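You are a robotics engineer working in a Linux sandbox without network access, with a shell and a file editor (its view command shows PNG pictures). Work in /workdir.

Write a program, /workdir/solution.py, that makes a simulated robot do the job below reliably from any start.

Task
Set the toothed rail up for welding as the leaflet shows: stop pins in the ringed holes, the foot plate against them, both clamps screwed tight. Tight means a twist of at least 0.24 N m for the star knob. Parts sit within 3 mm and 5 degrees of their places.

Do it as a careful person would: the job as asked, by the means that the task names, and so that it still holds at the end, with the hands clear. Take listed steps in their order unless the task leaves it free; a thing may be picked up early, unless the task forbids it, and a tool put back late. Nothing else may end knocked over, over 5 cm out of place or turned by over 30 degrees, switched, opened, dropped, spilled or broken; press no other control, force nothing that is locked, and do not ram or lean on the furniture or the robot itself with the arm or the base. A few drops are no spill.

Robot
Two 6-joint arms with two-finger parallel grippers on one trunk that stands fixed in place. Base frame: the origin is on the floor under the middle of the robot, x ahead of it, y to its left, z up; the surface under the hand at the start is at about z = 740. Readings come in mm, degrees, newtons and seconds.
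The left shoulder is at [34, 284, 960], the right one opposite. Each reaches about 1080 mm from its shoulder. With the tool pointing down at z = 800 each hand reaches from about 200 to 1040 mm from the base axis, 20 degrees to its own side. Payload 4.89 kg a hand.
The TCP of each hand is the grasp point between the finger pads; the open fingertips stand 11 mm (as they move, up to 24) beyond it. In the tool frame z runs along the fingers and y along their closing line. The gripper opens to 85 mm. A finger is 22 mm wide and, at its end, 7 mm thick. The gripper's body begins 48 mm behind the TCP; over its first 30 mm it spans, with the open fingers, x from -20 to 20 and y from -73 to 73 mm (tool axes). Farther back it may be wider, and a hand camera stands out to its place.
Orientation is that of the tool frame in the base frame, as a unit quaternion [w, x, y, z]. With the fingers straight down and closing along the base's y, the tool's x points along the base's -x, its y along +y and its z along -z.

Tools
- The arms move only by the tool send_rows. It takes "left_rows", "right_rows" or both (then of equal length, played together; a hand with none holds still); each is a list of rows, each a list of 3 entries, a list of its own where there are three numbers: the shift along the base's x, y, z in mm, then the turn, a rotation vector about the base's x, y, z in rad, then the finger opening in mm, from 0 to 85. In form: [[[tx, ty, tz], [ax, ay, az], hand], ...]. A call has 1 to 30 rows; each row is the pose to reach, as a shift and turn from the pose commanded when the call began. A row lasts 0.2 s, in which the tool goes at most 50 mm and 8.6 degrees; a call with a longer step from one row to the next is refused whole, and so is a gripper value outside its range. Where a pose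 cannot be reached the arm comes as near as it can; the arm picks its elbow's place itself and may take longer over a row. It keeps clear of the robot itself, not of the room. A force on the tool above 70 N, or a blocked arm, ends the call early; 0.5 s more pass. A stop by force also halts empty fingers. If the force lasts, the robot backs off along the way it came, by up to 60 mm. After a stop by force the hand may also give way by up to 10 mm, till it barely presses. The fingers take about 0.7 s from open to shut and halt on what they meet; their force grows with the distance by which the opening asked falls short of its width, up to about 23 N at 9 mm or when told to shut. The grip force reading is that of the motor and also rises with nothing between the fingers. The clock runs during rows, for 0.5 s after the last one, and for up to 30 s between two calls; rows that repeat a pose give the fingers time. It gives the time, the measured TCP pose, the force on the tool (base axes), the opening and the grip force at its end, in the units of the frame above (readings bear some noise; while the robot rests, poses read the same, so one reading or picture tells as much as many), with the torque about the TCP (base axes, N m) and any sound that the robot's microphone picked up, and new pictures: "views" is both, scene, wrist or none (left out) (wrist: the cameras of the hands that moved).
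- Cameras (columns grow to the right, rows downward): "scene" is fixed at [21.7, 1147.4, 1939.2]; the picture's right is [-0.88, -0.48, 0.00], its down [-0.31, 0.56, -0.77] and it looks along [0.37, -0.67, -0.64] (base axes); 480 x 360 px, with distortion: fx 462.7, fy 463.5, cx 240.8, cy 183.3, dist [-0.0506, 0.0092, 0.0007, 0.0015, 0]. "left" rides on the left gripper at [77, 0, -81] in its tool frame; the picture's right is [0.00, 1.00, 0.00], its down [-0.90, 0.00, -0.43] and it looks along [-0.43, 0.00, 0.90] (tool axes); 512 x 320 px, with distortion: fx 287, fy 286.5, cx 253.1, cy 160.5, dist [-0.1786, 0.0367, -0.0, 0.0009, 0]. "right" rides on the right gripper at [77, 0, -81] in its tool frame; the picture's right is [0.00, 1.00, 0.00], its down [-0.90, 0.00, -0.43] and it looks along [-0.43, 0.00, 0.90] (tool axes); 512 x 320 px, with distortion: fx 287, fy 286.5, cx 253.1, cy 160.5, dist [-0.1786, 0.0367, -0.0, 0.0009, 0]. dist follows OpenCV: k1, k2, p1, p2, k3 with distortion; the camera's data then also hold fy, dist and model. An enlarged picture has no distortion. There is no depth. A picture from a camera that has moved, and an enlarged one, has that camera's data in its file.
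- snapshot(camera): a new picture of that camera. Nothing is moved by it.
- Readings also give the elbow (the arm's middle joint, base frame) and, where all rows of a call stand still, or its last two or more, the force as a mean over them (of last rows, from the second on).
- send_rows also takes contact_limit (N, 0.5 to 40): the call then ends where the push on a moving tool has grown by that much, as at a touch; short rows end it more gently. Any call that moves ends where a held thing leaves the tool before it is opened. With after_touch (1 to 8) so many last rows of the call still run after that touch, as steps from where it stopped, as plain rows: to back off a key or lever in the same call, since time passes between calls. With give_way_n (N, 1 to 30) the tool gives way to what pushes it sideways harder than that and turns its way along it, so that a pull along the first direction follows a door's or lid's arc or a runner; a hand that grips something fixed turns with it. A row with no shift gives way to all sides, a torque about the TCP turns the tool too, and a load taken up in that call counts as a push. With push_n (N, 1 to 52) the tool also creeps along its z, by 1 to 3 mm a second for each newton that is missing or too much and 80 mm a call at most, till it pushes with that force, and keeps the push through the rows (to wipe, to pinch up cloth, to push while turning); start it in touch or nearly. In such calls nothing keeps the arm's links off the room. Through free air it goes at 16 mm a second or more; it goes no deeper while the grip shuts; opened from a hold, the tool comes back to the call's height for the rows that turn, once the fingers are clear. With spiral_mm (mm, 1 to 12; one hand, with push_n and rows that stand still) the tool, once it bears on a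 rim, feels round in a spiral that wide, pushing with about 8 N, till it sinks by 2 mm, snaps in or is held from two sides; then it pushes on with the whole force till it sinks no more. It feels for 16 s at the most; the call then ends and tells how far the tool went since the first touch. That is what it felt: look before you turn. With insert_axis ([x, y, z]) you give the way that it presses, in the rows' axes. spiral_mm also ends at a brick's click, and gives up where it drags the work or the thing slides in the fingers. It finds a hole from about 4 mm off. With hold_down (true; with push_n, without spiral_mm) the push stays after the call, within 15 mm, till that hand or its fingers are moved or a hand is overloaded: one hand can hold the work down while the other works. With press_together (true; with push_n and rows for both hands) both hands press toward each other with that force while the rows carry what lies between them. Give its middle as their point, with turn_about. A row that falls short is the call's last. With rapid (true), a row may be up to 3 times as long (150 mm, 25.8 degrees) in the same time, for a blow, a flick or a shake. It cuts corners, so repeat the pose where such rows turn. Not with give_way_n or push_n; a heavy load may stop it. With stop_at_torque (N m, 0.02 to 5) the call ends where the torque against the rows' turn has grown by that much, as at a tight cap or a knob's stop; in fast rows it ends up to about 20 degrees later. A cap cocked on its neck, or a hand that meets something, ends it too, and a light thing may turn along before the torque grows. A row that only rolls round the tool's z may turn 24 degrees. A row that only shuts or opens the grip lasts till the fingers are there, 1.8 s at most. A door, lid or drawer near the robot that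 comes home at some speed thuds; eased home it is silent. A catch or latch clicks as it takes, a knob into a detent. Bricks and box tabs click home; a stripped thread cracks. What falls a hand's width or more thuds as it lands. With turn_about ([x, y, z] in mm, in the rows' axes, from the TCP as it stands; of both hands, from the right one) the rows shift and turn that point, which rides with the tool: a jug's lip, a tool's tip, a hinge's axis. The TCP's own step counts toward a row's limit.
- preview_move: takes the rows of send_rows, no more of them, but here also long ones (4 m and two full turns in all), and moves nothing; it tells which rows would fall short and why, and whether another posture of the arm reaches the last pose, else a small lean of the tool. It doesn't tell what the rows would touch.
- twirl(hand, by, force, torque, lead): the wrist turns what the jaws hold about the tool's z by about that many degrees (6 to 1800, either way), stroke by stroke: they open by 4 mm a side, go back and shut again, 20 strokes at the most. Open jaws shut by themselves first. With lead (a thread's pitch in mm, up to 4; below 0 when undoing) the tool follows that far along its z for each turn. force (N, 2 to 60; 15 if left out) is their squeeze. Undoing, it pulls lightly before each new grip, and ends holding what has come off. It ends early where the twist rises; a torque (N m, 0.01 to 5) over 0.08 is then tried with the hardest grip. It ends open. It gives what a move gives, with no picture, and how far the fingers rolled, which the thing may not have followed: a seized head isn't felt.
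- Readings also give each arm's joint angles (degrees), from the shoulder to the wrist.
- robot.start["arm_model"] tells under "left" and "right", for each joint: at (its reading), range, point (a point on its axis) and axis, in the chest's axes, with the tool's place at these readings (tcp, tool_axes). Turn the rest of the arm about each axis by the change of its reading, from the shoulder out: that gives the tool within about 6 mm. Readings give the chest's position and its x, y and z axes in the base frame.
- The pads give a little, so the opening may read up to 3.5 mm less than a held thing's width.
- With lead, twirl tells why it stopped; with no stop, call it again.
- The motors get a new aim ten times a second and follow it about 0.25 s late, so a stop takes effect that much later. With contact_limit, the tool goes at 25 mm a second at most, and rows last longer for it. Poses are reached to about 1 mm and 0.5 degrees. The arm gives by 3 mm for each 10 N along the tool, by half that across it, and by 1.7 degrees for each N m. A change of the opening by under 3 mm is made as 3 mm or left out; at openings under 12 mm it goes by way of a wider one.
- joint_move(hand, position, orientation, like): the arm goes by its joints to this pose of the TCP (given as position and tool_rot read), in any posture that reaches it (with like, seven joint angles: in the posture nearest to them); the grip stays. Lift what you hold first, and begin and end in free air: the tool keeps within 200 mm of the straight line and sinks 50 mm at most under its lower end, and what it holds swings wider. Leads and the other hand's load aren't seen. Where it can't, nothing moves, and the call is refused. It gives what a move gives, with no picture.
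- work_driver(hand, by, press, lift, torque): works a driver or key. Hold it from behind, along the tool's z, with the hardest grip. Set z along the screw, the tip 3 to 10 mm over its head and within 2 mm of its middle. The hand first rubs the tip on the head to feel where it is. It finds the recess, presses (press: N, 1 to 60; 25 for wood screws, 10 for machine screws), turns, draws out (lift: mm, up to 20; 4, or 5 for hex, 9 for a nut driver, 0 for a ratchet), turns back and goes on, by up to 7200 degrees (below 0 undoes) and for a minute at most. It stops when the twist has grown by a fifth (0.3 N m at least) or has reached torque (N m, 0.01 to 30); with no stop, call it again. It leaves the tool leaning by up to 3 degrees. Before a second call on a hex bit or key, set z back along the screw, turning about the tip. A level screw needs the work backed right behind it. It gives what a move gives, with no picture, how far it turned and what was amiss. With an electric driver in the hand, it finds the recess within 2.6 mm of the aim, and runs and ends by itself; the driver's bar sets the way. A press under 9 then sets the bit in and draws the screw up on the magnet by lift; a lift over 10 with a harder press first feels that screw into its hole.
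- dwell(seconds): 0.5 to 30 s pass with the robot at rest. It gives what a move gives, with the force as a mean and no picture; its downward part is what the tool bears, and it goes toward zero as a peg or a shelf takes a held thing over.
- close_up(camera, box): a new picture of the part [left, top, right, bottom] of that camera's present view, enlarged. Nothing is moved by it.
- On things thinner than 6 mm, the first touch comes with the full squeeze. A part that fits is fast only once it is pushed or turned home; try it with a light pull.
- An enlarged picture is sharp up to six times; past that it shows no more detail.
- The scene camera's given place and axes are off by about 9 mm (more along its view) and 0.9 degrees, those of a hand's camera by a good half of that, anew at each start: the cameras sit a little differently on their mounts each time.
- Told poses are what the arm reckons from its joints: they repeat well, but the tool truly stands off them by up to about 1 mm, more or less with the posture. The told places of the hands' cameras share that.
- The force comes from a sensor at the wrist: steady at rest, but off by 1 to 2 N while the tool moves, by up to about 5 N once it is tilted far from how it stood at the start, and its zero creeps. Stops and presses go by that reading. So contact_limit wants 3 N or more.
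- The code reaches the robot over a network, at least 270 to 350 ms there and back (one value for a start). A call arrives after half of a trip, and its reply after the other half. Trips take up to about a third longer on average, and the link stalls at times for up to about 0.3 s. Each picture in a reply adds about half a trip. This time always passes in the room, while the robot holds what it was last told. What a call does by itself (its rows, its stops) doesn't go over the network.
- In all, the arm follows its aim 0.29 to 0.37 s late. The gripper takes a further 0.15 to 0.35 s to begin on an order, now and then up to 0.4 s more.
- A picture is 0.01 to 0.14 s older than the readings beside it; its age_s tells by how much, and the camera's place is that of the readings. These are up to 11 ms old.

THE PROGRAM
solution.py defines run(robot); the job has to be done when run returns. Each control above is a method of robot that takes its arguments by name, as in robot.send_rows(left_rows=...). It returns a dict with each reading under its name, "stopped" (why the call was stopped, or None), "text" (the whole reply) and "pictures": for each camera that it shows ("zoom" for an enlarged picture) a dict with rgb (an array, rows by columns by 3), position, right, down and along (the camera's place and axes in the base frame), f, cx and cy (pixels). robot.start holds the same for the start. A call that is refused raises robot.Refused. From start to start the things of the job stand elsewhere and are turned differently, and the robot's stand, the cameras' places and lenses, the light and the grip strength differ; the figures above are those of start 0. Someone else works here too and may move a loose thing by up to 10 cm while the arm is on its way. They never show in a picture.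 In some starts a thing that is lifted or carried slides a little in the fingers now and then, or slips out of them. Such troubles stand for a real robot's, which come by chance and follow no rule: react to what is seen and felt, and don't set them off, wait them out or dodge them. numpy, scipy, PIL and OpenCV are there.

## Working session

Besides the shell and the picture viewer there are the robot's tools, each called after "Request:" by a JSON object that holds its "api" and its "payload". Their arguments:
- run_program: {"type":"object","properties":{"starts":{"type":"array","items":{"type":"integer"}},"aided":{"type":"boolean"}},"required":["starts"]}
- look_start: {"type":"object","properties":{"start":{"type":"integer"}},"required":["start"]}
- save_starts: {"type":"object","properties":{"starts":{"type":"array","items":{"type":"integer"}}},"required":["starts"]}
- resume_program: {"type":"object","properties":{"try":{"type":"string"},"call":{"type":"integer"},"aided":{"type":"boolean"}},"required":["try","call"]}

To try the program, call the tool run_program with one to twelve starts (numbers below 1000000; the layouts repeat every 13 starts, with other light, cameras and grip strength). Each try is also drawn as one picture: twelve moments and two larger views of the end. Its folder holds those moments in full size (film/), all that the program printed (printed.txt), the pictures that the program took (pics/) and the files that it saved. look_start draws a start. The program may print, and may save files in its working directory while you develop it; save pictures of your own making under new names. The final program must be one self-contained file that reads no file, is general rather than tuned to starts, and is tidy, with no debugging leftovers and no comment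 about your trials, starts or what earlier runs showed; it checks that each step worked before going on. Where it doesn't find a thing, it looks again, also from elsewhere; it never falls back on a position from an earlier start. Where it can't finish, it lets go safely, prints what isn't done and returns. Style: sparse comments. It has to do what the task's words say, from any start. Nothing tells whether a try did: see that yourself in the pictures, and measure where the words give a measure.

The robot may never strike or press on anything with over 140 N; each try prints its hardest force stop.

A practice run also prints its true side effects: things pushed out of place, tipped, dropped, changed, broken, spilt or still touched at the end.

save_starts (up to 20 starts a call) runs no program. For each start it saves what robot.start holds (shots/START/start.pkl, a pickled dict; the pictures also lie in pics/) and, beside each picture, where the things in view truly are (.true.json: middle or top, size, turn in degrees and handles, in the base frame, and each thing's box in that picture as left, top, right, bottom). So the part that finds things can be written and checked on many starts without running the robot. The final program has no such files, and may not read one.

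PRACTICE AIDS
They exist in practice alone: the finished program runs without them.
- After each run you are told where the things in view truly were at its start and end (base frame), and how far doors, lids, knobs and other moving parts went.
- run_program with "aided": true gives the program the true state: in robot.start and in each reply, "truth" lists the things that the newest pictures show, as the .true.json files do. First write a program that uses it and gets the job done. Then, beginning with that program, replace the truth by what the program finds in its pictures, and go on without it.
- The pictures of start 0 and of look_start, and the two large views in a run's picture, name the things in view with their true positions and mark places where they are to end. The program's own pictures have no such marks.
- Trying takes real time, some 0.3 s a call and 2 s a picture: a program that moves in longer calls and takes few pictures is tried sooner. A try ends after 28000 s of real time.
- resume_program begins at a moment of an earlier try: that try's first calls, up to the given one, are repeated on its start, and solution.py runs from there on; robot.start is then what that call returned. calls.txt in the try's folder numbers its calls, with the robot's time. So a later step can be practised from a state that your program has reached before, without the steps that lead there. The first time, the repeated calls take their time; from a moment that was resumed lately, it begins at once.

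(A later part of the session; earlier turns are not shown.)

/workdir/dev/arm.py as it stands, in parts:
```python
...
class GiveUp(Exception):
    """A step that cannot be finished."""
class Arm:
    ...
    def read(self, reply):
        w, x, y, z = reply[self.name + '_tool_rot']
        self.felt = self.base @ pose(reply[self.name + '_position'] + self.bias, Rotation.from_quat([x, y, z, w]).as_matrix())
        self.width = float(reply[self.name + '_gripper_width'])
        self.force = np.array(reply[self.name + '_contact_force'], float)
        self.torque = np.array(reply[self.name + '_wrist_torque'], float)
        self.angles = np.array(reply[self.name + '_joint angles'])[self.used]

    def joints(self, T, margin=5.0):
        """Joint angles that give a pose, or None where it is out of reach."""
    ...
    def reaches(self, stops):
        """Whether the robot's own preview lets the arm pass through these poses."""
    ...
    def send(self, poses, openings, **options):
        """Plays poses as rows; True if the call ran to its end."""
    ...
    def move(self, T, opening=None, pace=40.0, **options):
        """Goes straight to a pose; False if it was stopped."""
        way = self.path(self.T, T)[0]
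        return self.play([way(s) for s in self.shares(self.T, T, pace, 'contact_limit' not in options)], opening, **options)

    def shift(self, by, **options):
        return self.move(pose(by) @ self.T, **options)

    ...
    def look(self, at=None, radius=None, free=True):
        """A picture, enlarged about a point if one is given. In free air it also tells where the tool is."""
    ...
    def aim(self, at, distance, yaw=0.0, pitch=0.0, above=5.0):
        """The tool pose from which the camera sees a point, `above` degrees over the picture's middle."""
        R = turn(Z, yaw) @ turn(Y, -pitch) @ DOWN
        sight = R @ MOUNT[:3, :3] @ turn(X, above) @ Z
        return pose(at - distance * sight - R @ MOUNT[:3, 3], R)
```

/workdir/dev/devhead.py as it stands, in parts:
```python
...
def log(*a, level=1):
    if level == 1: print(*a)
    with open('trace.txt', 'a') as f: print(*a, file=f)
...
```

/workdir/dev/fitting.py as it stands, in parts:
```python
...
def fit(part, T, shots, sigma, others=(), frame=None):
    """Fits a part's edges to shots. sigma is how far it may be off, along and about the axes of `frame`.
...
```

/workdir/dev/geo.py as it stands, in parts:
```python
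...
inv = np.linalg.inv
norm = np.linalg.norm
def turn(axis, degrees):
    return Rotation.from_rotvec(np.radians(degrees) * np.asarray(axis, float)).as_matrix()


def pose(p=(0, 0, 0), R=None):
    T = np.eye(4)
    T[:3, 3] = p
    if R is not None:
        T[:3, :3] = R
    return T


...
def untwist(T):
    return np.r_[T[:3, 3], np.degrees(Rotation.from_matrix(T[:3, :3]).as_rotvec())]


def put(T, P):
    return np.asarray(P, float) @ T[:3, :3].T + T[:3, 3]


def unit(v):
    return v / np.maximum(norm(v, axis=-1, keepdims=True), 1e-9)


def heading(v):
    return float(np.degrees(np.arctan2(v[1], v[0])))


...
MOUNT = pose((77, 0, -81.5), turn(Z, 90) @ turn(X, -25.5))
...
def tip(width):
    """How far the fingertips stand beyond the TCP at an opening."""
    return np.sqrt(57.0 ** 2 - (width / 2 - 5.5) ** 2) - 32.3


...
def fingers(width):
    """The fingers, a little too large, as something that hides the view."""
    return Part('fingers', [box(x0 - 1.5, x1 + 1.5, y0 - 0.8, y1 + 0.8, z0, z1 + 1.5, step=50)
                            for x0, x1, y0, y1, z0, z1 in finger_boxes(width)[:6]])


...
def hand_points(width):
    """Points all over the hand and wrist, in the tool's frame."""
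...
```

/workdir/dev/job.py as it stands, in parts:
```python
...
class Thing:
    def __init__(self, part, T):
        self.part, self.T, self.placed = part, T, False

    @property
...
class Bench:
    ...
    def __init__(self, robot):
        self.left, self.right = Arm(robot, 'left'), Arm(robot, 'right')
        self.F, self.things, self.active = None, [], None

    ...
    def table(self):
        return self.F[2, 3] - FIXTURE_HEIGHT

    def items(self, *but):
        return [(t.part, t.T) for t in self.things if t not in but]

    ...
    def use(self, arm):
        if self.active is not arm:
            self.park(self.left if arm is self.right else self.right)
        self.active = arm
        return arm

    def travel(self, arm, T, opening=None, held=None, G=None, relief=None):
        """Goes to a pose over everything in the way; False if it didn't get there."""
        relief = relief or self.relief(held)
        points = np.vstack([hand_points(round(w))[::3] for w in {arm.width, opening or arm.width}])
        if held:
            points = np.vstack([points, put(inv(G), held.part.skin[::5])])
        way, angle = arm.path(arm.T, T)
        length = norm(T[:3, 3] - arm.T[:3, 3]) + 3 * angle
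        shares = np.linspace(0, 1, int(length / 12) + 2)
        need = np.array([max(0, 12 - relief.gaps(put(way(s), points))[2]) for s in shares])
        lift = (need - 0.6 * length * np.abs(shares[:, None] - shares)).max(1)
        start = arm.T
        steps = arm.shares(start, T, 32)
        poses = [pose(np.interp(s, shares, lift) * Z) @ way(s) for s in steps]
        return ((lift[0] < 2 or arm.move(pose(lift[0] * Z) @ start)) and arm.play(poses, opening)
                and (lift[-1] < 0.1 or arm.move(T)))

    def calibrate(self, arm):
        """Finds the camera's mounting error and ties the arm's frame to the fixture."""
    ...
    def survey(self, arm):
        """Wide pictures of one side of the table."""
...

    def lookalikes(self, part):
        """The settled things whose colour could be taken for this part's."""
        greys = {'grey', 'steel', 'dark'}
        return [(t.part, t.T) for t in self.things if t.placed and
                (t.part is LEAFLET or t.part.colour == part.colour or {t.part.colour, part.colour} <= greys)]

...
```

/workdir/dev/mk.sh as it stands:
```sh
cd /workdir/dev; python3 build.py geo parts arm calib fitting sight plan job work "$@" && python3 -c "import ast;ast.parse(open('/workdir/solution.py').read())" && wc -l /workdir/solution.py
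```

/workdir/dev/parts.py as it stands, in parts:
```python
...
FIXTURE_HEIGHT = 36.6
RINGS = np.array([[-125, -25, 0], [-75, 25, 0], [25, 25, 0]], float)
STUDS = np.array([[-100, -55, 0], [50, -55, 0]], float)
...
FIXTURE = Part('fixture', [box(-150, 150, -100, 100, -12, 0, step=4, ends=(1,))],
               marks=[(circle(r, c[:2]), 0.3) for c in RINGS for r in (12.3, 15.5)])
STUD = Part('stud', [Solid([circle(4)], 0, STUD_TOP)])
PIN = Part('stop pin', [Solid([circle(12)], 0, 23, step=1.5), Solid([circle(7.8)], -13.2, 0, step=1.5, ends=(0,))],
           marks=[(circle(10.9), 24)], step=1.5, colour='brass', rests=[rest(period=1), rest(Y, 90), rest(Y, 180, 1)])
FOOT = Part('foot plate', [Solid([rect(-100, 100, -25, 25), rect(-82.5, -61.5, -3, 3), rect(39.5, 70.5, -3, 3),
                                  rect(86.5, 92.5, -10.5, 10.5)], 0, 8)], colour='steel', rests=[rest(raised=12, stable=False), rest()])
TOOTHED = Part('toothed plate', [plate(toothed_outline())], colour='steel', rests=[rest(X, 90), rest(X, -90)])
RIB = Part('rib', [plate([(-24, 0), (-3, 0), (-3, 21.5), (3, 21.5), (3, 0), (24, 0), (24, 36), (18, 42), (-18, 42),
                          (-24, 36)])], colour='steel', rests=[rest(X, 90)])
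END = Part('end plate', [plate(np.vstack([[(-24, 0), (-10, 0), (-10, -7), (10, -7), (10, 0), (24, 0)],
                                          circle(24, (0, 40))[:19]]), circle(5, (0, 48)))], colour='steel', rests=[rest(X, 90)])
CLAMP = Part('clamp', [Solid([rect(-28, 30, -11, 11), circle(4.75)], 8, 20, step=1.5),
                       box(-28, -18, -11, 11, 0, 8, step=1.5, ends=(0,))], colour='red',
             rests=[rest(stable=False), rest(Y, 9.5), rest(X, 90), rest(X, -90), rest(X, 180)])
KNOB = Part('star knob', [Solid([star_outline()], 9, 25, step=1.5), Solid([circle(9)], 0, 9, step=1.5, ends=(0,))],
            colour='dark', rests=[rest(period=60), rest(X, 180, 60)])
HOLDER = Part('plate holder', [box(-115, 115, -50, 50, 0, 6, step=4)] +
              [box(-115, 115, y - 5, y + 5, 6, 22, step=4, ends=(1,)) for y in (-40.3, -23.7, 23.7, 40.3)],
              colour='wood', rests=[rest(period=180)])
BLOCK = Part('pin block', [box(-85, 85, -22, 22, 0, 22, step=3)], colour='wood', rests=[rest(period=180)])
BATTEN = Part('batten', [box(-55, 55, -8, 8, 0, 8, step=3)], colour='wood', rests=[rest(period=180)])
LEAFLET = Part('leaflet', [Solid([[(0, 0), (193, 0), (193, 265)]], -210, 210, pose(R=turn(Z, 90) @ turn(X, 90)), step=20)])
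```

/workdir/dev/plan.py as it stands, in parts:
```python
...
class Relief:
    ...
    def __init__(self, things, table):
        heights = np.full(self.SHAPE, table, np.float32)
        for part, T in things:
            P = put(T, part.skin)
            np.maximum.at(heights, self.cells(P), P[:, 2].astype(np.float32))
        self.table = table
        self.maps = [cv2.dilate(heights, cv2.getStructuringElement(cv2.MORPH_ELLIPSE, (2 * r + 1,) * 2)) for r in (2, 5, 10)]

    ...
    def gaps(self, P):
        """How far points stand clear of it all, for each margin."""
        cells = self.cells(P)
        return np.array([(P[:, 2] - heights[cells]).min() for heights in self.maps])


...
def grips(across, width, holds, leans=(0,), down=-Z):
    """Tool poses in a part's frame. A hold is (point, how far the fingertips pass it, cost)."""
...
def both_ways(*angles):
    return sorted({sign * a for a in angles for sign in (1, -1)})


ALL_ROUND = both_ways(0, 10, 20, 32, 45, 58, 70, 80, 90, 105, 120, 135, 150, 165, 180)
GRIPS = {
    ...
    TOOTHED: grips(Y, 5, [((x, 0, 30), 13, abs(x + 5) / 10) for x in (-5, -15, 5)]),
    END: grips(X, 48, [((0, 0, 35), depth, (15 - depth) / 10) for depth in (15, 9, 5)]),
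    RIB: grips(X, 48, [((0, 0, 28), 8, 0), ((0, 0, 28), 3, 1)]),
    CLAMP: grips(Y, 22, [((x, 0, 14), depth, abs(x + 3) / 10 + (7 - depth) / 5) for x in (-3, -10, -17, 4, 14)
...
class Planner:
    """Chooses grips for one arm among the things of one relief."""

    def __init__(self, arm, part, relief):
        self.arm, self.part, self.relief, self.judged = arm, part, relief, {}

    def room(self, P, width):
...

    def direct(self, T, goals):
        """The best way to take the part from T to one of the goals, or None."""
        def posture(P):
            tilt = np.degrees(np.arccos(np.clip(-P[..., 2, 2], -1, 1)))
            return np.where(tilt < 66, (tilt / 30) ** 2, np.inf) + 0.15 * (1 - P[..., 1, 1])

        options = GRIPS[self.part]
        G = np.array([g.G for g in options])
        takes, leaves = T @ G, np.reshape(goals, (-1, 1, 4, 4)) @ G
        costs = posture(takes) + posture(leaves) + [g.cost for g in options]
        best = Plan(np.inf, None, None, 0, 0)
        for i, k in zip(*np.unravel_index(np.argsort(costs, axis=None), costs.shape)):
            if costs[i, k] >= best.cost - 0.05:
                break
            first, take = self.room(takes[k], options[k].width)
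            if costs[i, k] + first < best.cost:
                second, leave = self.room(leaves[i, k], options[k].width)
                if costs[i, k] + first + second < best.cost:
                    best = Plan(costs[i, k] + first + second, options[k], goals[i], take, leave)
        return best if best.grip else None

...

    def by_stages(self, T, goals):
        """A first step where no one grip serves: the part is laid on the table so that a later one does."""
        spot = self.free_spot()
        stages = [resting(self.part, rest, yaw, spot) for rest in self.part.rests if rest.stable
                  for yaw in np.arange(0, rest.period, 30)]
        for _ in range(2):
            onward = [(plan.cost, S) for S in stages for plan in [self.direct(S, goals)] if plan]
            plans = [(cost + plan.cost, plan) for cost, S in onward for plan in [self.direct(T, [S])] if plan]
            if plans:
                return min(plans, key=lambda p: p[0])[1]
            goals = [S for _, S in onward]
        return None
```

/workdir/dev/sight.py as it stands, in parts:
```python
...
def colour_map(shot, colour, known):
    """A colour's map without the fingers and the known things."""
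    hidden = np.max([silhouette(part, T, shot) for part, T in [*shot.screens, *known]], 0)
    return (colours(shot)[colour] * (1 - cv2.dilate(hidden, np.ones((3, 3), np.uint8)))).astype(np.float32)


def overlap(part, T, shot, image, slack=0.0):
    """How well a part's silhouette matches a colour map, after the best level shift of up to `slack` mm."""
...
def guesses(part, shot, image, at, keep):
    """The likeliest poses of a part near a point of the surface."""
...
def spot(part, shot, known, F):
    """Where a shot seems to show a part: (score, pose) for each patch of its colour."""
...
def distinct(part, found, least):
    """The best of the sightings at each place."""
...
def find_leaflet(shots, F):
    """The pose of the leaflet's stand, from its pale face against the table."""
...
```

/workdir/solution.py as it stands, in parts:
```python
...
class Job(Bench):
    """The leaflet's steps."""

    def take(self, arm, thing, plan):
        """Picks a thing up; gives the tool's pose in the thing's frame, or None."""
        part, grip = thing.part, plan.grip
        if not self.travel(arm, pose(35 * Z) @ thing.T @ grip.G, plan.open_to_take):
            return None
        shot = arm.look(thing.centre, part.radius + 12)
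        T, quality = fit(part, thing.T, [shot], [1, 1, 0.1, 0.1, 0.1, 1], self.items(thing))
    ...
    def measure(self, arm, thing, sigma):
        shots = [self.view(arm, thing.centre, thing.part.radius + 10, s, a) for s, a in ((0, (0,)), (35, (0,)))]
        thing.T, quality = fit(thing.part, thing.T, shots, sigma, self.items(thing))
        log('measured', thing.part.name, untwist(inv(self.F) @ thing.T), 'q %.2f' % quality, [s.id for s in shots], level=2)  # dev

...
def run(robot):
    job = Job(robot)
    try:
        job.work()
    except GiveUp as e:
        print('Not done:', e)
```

```bash
cd /workdir/dev; python3 - <<'EOF'
s=open('job.py').read()
i=s.index("    def lookalikes(self"); 
s=s[:i]+'''    def lookalikes(self, part, *but):
        """The known things whose colour could be taken for this part's."""
        greys = {'grey', 'steel', 'dark'}
        return [(p, T) for p, T in self.items(*but) if p is LEAFLET or p.colour == part.colour or {p.colour, part.colour} <= greys]

    def sightings(self, part, shots, least):
        known = self.lookalikes(part)
        return distinct(part, [f for shot in shots for f in spot(part, shot, known, self.F)], least)

    def add(self, part, T, placed=False):
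        self.things.append(Thing(part, T, placed))
        return self.things[-1]

    def loose(self, part):
        return [t for t in self.things if t.part is part and not t.placed]

    def set_up(self):
        self.calibrate(self.left)
        shots = self.survey(self.left)
        self.calibrate(self.right)
        shots += self.survey(self.right)
        self.add(FIXTURE, self.F, True)
        for stud in STUDS:
            self.add(STUD, self.F @ pose(stud), True)
        leaflet = find_leaflet(shots, self.F)
        if leaflet is not None:
            self.add(LEAFLET, leaflet, True)
        for part, count, least in ((HOLDER, 1, 0.5), (BLOCK, 1, 0.6), (BATTEN, 2, 0.3), (PIN, 3, 0.55), (CLAMP, 2, 0.55),
                                   (FOOT, 1, 0.55), (KNOB, 2, 0.55)):
            for T in self.sightings(part, shots, least)[:count]:
                self.add(part, T)
        for t in self.things[3:]: log('seen', t.part.name, t.centre, level=2)  # dev

    def view(self, arm, at, radius=None, slant=0.0, azimuths=(0,), distance=None):
        """A picture of a point, looking about `slant` degrees from the vertical toward one of the azimuths."""
        relief, distance = self.relief(), distance or 190 + 0.6 * radius
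        wanted = np.array([turn(Z, a) @ turn(Y, -slant) @ -Z for a in azimuths])
        options = []
        for yaw, pitch, above, more in itertools.product(range(-150, 151, 30), range(-12, 40, 6), (12, 0), (0, 50)):
            T = arm.aim(at, distance + more, yaw, pitch, above)
            miss = np.degrees(np.arccos(np.clip(wanted @ unit(at - put(T, MOUNT[:3, 3])), -1, 1))).min()
            options.append((miss + abs(yaw) / 30 + abs(pitch) / 10 + more / 8, T))
        for _, T in sorted(options, key=lambda o: o[0]):
            if relief.gaps(put(T, hand_points(85)))[2] > 25 and arm.joints(T) is not None and arm.reaches([T]):
                if self.travel(arm, T, 85, relief=relief):
                    return arm.look(at if radius else None, radius)
        raise GiveUp('there is no place to look from')

    def floor(self, at):
        on_fixture = np.all(np.abs(put(inv(self.F), at)[:2]) < (150, 100))
        return np.r_[at[:2], self.F[2, 3] if on_fixture else self.table]

    def neighbours(self, thing):
        return [(t.part, t.T) for t in self.things if t is not thing and norm(t.centre - thing.centre) < 150 + t.part.radius]

    def examine(self, arm, thing):
        """Measures a loose thing from two sides; False if it isn't where it was thought to be."""
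        part, radius = thing.part, thing.part.radius + 40
        masks = self.lookalikes(part, thing, *[t for t in self.things if t.part is part and not t.measured])
        first = self.view(arm, thing.centre, radius)
        found = guesses(part, first, colour_map(first, part.colour, masks), self.floor(thing.centre), 6)
        if found[0][0] < 0.45:
            log('EXAMINE nothing', part.name, thing.centre, '%.2f' % found[0][0], first.id)  # dev
            return False
        thing.T = found[0][1]
        lengthwise = heading(thing.T[:, 2 if part is PIN else 0])
        round_thing = part is KNOB or part is PIN and abs(thing.T[2, 2]) > 0.7
        shots = [first, self.view(arm, thing.centre, radius, 42, (0, 60, -60) if round_thing else (lengthwise + 90, lengthwise - 90))]
        images = [colour_map(s, part.colour, masks) for s in shots]
        fits = []
        for _, T in found:
            T, quality = fit(part, T, shots, [2.5, 2.5, 0.5, 0.5, 0.5, 5], self.neighbours(thing))
            fits.append((quality + np.mean([overlap(part, T, s, im)[0] for s, im in zip(shots, images)]), quality, T))
        score, quality, thing.T = max(fits, key=lambda f: f[0])
        log('examined', part.name, untwist(thing.T), np.array([f[:2] for f in fits]).ravel(), [s.id for s in shots], level=2)  # dev
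        thing.measured = quality > 0.38 and score > 1.0
        if not thing.measured: log('EXAMINE poor', part.name, thing.centre, '%.2f %.2f' % (score, quality), first.id)  # dev
        return thing.measured

    def read_holder(self, arm):
        """Finds the plates that stand in the holder's grooves."""
        for holder in self.loose(HOLDER):
            across = heading(holder.T[:, 1])
            shots = [self.view(arm, holder.centre, 130, slant, (across, across + 180), 300) for slant in (0, 42)]
            holder.T, quality = fit(HOLDER, holder.T, shots, [5, 5, 0.5, 0.3, 0.3, 3])
            log('holder', untwist(holder.T), 'q %.2f' % quality, [s.id for s in shots], level=2)  # dev
            self.things = [t for t in self.things if not t.standing]
            image = colour_map(shots[1], 'steel', [(FIXTURE, self.F)])
            for part, count in ((TOOTHED, 1), (END, 1), (RIB, 2)):
                count -= sum(t.part is part for t in self.things)
                found, span = [], 115 - part.hull[:, 0].max()
                plates = [t for t in self.things if t.standing]
                for x, y, yaw in itertools.product(np.arange(-span, span + 1, 16), (-32, 32), (0, 180)[:1 + (part is TOOTHED)]):
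                    T = holder.T @ pose((x, y, 6 - part.hull[:, 2].min()), turn(Z, yaw))
                    if count and overlap(part, T, shots[1], image)[0] > 0.05:
                        T, quality = fit(part, T, shots, [5, 0.5, 0.7, 1, 0.5, 0.4], [(t.part, t.T) for t in [holder, *plates]], T)
                        if all(np.any(np.abs(put(inv(t.T), T[:3, 3])[:2]) > (t.part.hull[:, 0].max() + 10, 20)) for t in plates):
                            found.append((quality, T))
                log('holder', part.name, np.sort([f[0] for f in found])[::-1][:8], level=2)  # dev
                for T in distinct(part, found, 0.5)[:count]:
                    self.add(part, T).standing = True
                    log('  ', untwist(inv(holder.T) @ T), level=2)  # dev

    def arm_for(self, part, at):
        across = at[1] - np.clip(self.F[1, 3], -40, 40)
        return self.left if across > (-150 if part.colour == 'steel' else 150) else self.right

    def search(self, part, near):
        """Looks for a loose part, first about a point and then all over the table."""
        places = [self.F[:3, 3] + (x, y, -FIXTURE_HEIGHT) for x in (-90, 130) for y in (-350, 0, 350)]
        for at in [self.floor(near), *sorted(places, key=lambda p: norm(p - near))]:
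            shot = self.view(self.use(self.arm_for(part, at)), at, distance=370)
            found = self.sightings(part, [shot], 0.42)[:2]
            log('SEARCH', part.name, at, shot.id, [put(T, part.middle).round() for T in found])  # dev
            for T in found:
                thing = self.add(part, T)
                if self.examine(self.use(self.arm_for(part, thing.centre)), thing):
                    return thing
                self.things.remove(thing)
        return None

    def find(self, part, goal):
        """A loose part of this kind, freshly measured by the arm that is then in use."""
        near = self.lost_at
        if part in PLATES and (near is not None or not self.loose(part)):
            self.read_holder(self.use(self.left))
        for thing in sorted(self.loose(part), key=lambda t: norm(t.centre - goal))[:1]:
            arm = self.use(self.arm_for(part, thing.centre))
            if thing.standing or self.examine(arm, thing):
                self.lost_at = None
                return thing
            self.things.remove(thing)
            near = thing.centre
        self.lost_at = None
        thing = self.search(part, goal if near is None else near)
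        if thing is None:
            raise GiveUp(f'no loose {part.name} was found')
        return thing
'''
s=s.replace("""    def __init__(self, part, T):
        self.part, self.T, self.placed = part, T, False
""","""    def __init__(self, part, T, placed):
        self.part, self.T, self.placed = part, T, placed
        self.measured, self.standing = placed, False
""")
s=s.replace("self.F, self.things, self.active = None, [], None","self.F, self.things, self.active, self.lost_at = None, [], None, None")
s=s.replace("max(0, 12 - relief","max(0, 20 - relief")
open('job.py','w').write(s)
s=open('parts.py').read()
s+="PLATES = (TOOTHED, END, RIB)\n"
open('parts.py','w').write(s)
s=open('plan.py').read()
s=s.replace("""    def __init__(self, arm, part, relief):
        self.arm, self.part, self.relief, self.judged = arm, part, relief, {}
""","""    def __init__(self, arm, part, relief):
        self.arm, self.part, self.relief, self.judged = arm, part, relief, {}
""")
s=s.replace("""    def direct(self, T, goals):
        \"\"\"The best way to take the part from T to one of the goals, or None.\"\"\"
        def posture(P):
            tilt = np.degrees(np.arccos(np.clip(-P[..., 2, 2], -1, 1)))
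            return np.where(tilt < 66,""","""    def direct(self, T, goals, lean=66):
        \"\"\"The best way to take the part from T to one of the goals, where the tool may lean so far; or None.\"\"\"
        def posture(P, lean):
            tilt = np.degrees(np.arccos(np.clip(-P[..., 2, 2], -1, 1)))
            return np.where(tilt < lean,""")
s=s.replace("posture(takes) + posture(leaves)","posture(takes, 66) + posture(leaves, lean)")
s=s.replace("def by_stages(self, T, goals):","def by_stages(self, T, goals, lean):").replace("for plan in [self.direct(S, goals)] if plan]","for plan in [self.direct(S, goals, lean)] if plan]").replace("            goals = [S for _, S in onward]","            goals, lean = [S for _, S in onward], 66")
s=s.replace("""ALL_ROUND = both""",'''def flat_grips(height):
    """Grips for a plate that lies flat: a corner of each pad takes its side edge."""
    return [g for lean in both_ways(32, 45, 58, 90) for side in [np.sign(lean)] for a in [np.radians(abs(lean))]
            for g in grips(X, 48, [((0, side * (1.2 - 11 * np.cos(a)), height + 8 * np.sin(2 * a)), 0, 3)], (lean,))]


ALL_ROUND = both''')
s=s.replace("for depth in (15, 9, 5)]),","for depth in (15, 9, 5)]) + flat_grips(26),").replace("((0, 0, 28), 3, 1)]),","((0, 0, 28), 3, 1)]) + flat_grips(24),")
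open('plan.py','w').write(s)
EOF
cat > work.py <<'EOF'
from job import *  # dev


class Lost(Exception):
    """The thing is not, or no longer, in the fingers."""


class Job(Bench):
    """The leaflet's steps."""

    def take(self, arm, thing, plan):
        """Picks a thing up and gives the tool's pose in the thing's frame."""
        part, grip = thing.part, plan.grip
        if not self.travel(arm, pose(35 * Z) @ thing.T @ grip.G, plan.open_to_take):
            raise Lost('the way there was blocked')
        shot = arm.look(thing.centre, part.radius + 12)
        T, quality = fit(part, thing.T, [shot], [1, 1, 0.1, 0.1, 0.1, 1], self.neighbours(thing))
        log('take', part.name, 'off', untwist(T @ inv(thing.T) @ pose(thing.centre)) - np.r_[thing.centre, 0, 0, 0], 'q %.2f' % quality, shot.id, level=2)  # dev
        if quality < 0.3:
            raise Lost('it has been moved')
        thing.T = T
        arm.move(pose(20 * Z) @ T @ grip.G, pace=15)
        arm.move(T @ grip.G, pace=4, contact_limit=5)
        if arm.T[2, 3] > (T @ grip.G)[2, 3] + 2.5:
            raise Lost('the fingers met something')
        arm.grip(0)
        shot = arm.look(thing.centre, part.radius + 8, free=False)
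        log('gripped', arm.width, arm.force, shot.id, level=2)  # dev
        if not -4 < arm.width - grip.width < 2:
            raise Lost('the fingers missed it')
        thing.standing, G = False, inv(T) @ shot.tool
        arm.shift(30 * Z, pace=10)
        return self.in_hand(arm, thing, G, grip.width)

    def in_hand(self, arm, thing, G, width, free=True):
        """Measures how a thing sits in the fingers."""
        part = thing.part
        thing.T = arm.T @ inv(G)
        if arm.width < width - 4:
            raise Lost('it slipped out')
        shot = arm.look(thing.centre, min(part.radius + 8, 60), free)
        pads = shot.tool @ pose((tip(width) - 8) * Z)
        fits = [fit(part, shot.tool @ inv(G), [shot], sigma, self.neighbours(thing), pads)
                for sigma in ([0.4, 0.4, 0.3, 0.2, 0.4, 0.3], [2, 0.4, 2, 0.2, 3, 0.3], [5, 0.4, 6, 0.2, 9, 0.3])]
        k = np.argmax(np.array([f[1] for f in fits]) - (0, 0.05, 0.1))
        thing.T, quality = fits[k]
        log('SLID' if k else 'in hand', part.name, untwist(inv(pads) @ thing.T @ G @ inv(shot.tool) @ pads), np.array([f[1] for f in fits]), arm.width, shot.id, level=1 if k or quality < 0.25 else 2)  # dev
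        return inv(thing.T) @ shot.tool

    def seat(self, arm, thing, G, width, goal, depth):
        """Lowers a held thing to its goal, the last `depth` mm by feel."""
        for attempt in range(5):
            for _ in range(3):
                self.travel(arm, pose((depth + 8) * Z) @ goal @ G, held=thing, G=G)
                G = self.in_hand(arm, thing, G, width)
                if np.abs(untwist(inv(goal) @ thing.T) - (0, 0, depth + 8, 0, 0, 0)).max() < 2.5:
                    break
            arm.move(pose((depth + 3) * Z) @ goal @ G, pace=5)
            arm.move(pose(-2 * Z) @ goal @ G, pace=2, contact_limit=4)
            G = self.in_hand(arm, thing, G, width, False)
            off = untwist(inv(goal) @ thing.T)
            log('seat', thing.part.name, off, level=2 if off[2] < 1.5 else 1)  # dev
            if (thing.T[2, 3] - goal[2, 3]) > 1.5 and attempt:
                arm.send([arm.T] * 3, 0, push_n=8, spiral_mm=3, insert_axis=[0, 0, -1])
                G = self.in_hand(arm, thing, G, width, False)
                log('spiral', untwist(inv(goal) @ thing.T))  # dev
            if (thing.T[2, 3] - goal[2, 3]) < 1.5:
                return G
            arm.move(pose((goal[2, 3] + depth + 5 - thing.T[2, 3]) * Z) @ arm.T, pace=5)
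        raise GiveUp(f'the {thing.part.name} does not go in')

    def leave(self, arm, opening):
        arm.grip(opening)
        arm.shift(40 * Z, pace=12)

    def install(self, part, goals, depth, finish=None, lean=66):
        """Brings a loose part to one of the goals."""
        for attempt in range(8):
            thing = self.find(part, goals[0][:3, 3])
            arm = self.active
            planner = Planner(arm, part, self.relief(thing))
            plan = planner.direct(thing.T, goals, lean)
            last = plan is not None
            plan = plan or planner.by_stages(thing.T, goals, lean)
            if plan is None:
                raise GiveUp(f'there is no way to take the {part.name} as it lies')
            log('plan', part.name, last, '%.1f' % plan.cost, untwist(plan.grip.G), plan[3:], level=2)  # dev
            try:
                G = self.take(arm, thing, plan)
                G = self.seat(arm, thing, G, plan.grip.width, plan.goal, depth if last else 3)
                if last and finish:
                    finish(arm, thing, G)
                self.leave(arm, plan.open_to_leave)
                if last:
                    thing.placed = True
                    return thing
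            except Lost as trouble:
                log('LOST', part.name, trouble, thing.centre, arm.stop, arm.look().id)  # dev
                self.lost_at = thing.centre
                self.leave(arm, max(plan.open_to_take, arm.width))
                self.things.remove(thing)
                if part not in PLATES:
                    thing = self.search(part, self.lost_at)
                    log('FOUND', thing and untwist(thing.T))  # dev
        raise GiveUp(f'the {part.name} could not be put in its place')

    def measure(self, thing, sigma):
        shots = [self.view(self.active, thing.centre, thing.part.radius + 10, slant) for slant in (0, 35)]
        thing.T, quality = fit(thing.part, thing.T, shots, sigma, self.neighbours(thing))
        log('measured', thing.part.name, untwist(inv(self.F) @ thing.T), 'q %.2f' % quality, [s.id for s in shots], level=2)  # dev

    def push_home(self, arm, thing, G):
        arm.shift(0.5 * Z)
        arm.shift(-4 * self.F[:3, 0], pace=1, contact_limit=5)
        arm.shift(4 * self.F[:3, 1], pace=1, contact_limit=5)
        thing.T = arm.felt @ inv(G)

    def work(self):
        self.set_up()
        F = self.F
        for ring in RINGS:
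            self.install(PIN, [F @ pose(ring, turn(Z, a)) for a in range(0, 360, 15)], 14)
        self.read_holder(self.use(self.left))
        foot = self.install(FOOT, [F @ pose((-11.5, -13.5, 0))], 25, self.push_home)
        self.measure(foot, [2, 2, 0.2, 0.1, 0.1, 1])
        t = self.install(TOOTHED, [foot.T @ pose(8 * Z)], 7)
        self.measure(t, [1, 1, 0.3, 0.5, 0.3, 1])
        self.install(END, [foot.T @ pose((89.5, 0, 8), turn(Z, a)) for a in (90, -90)], 44)
        for x in (-47, 23):
            self.install(RIB, [t.T @ pose((x, 0, 0), turn(Z, a)) for a in (90, -90)], 54)
        for stud in STUDS:
            self.install(CLAMP, [F @ pose(stud, turn(Z, 90))], 22)
        for stud in STUDS:
            self.install(KNOB, [F @ pose(stud + 28.3 * Z, turn(Z, a)) for a in range(0, 360, 15)], 2, lean=4)


def run(robot):
    job = Job(robot)
    try:
        job.work()
    except GiveUp as e:
        print('Not done:', e)
EOF
sh mk.sh
```

```text
1296 /workdir/solution.py
```

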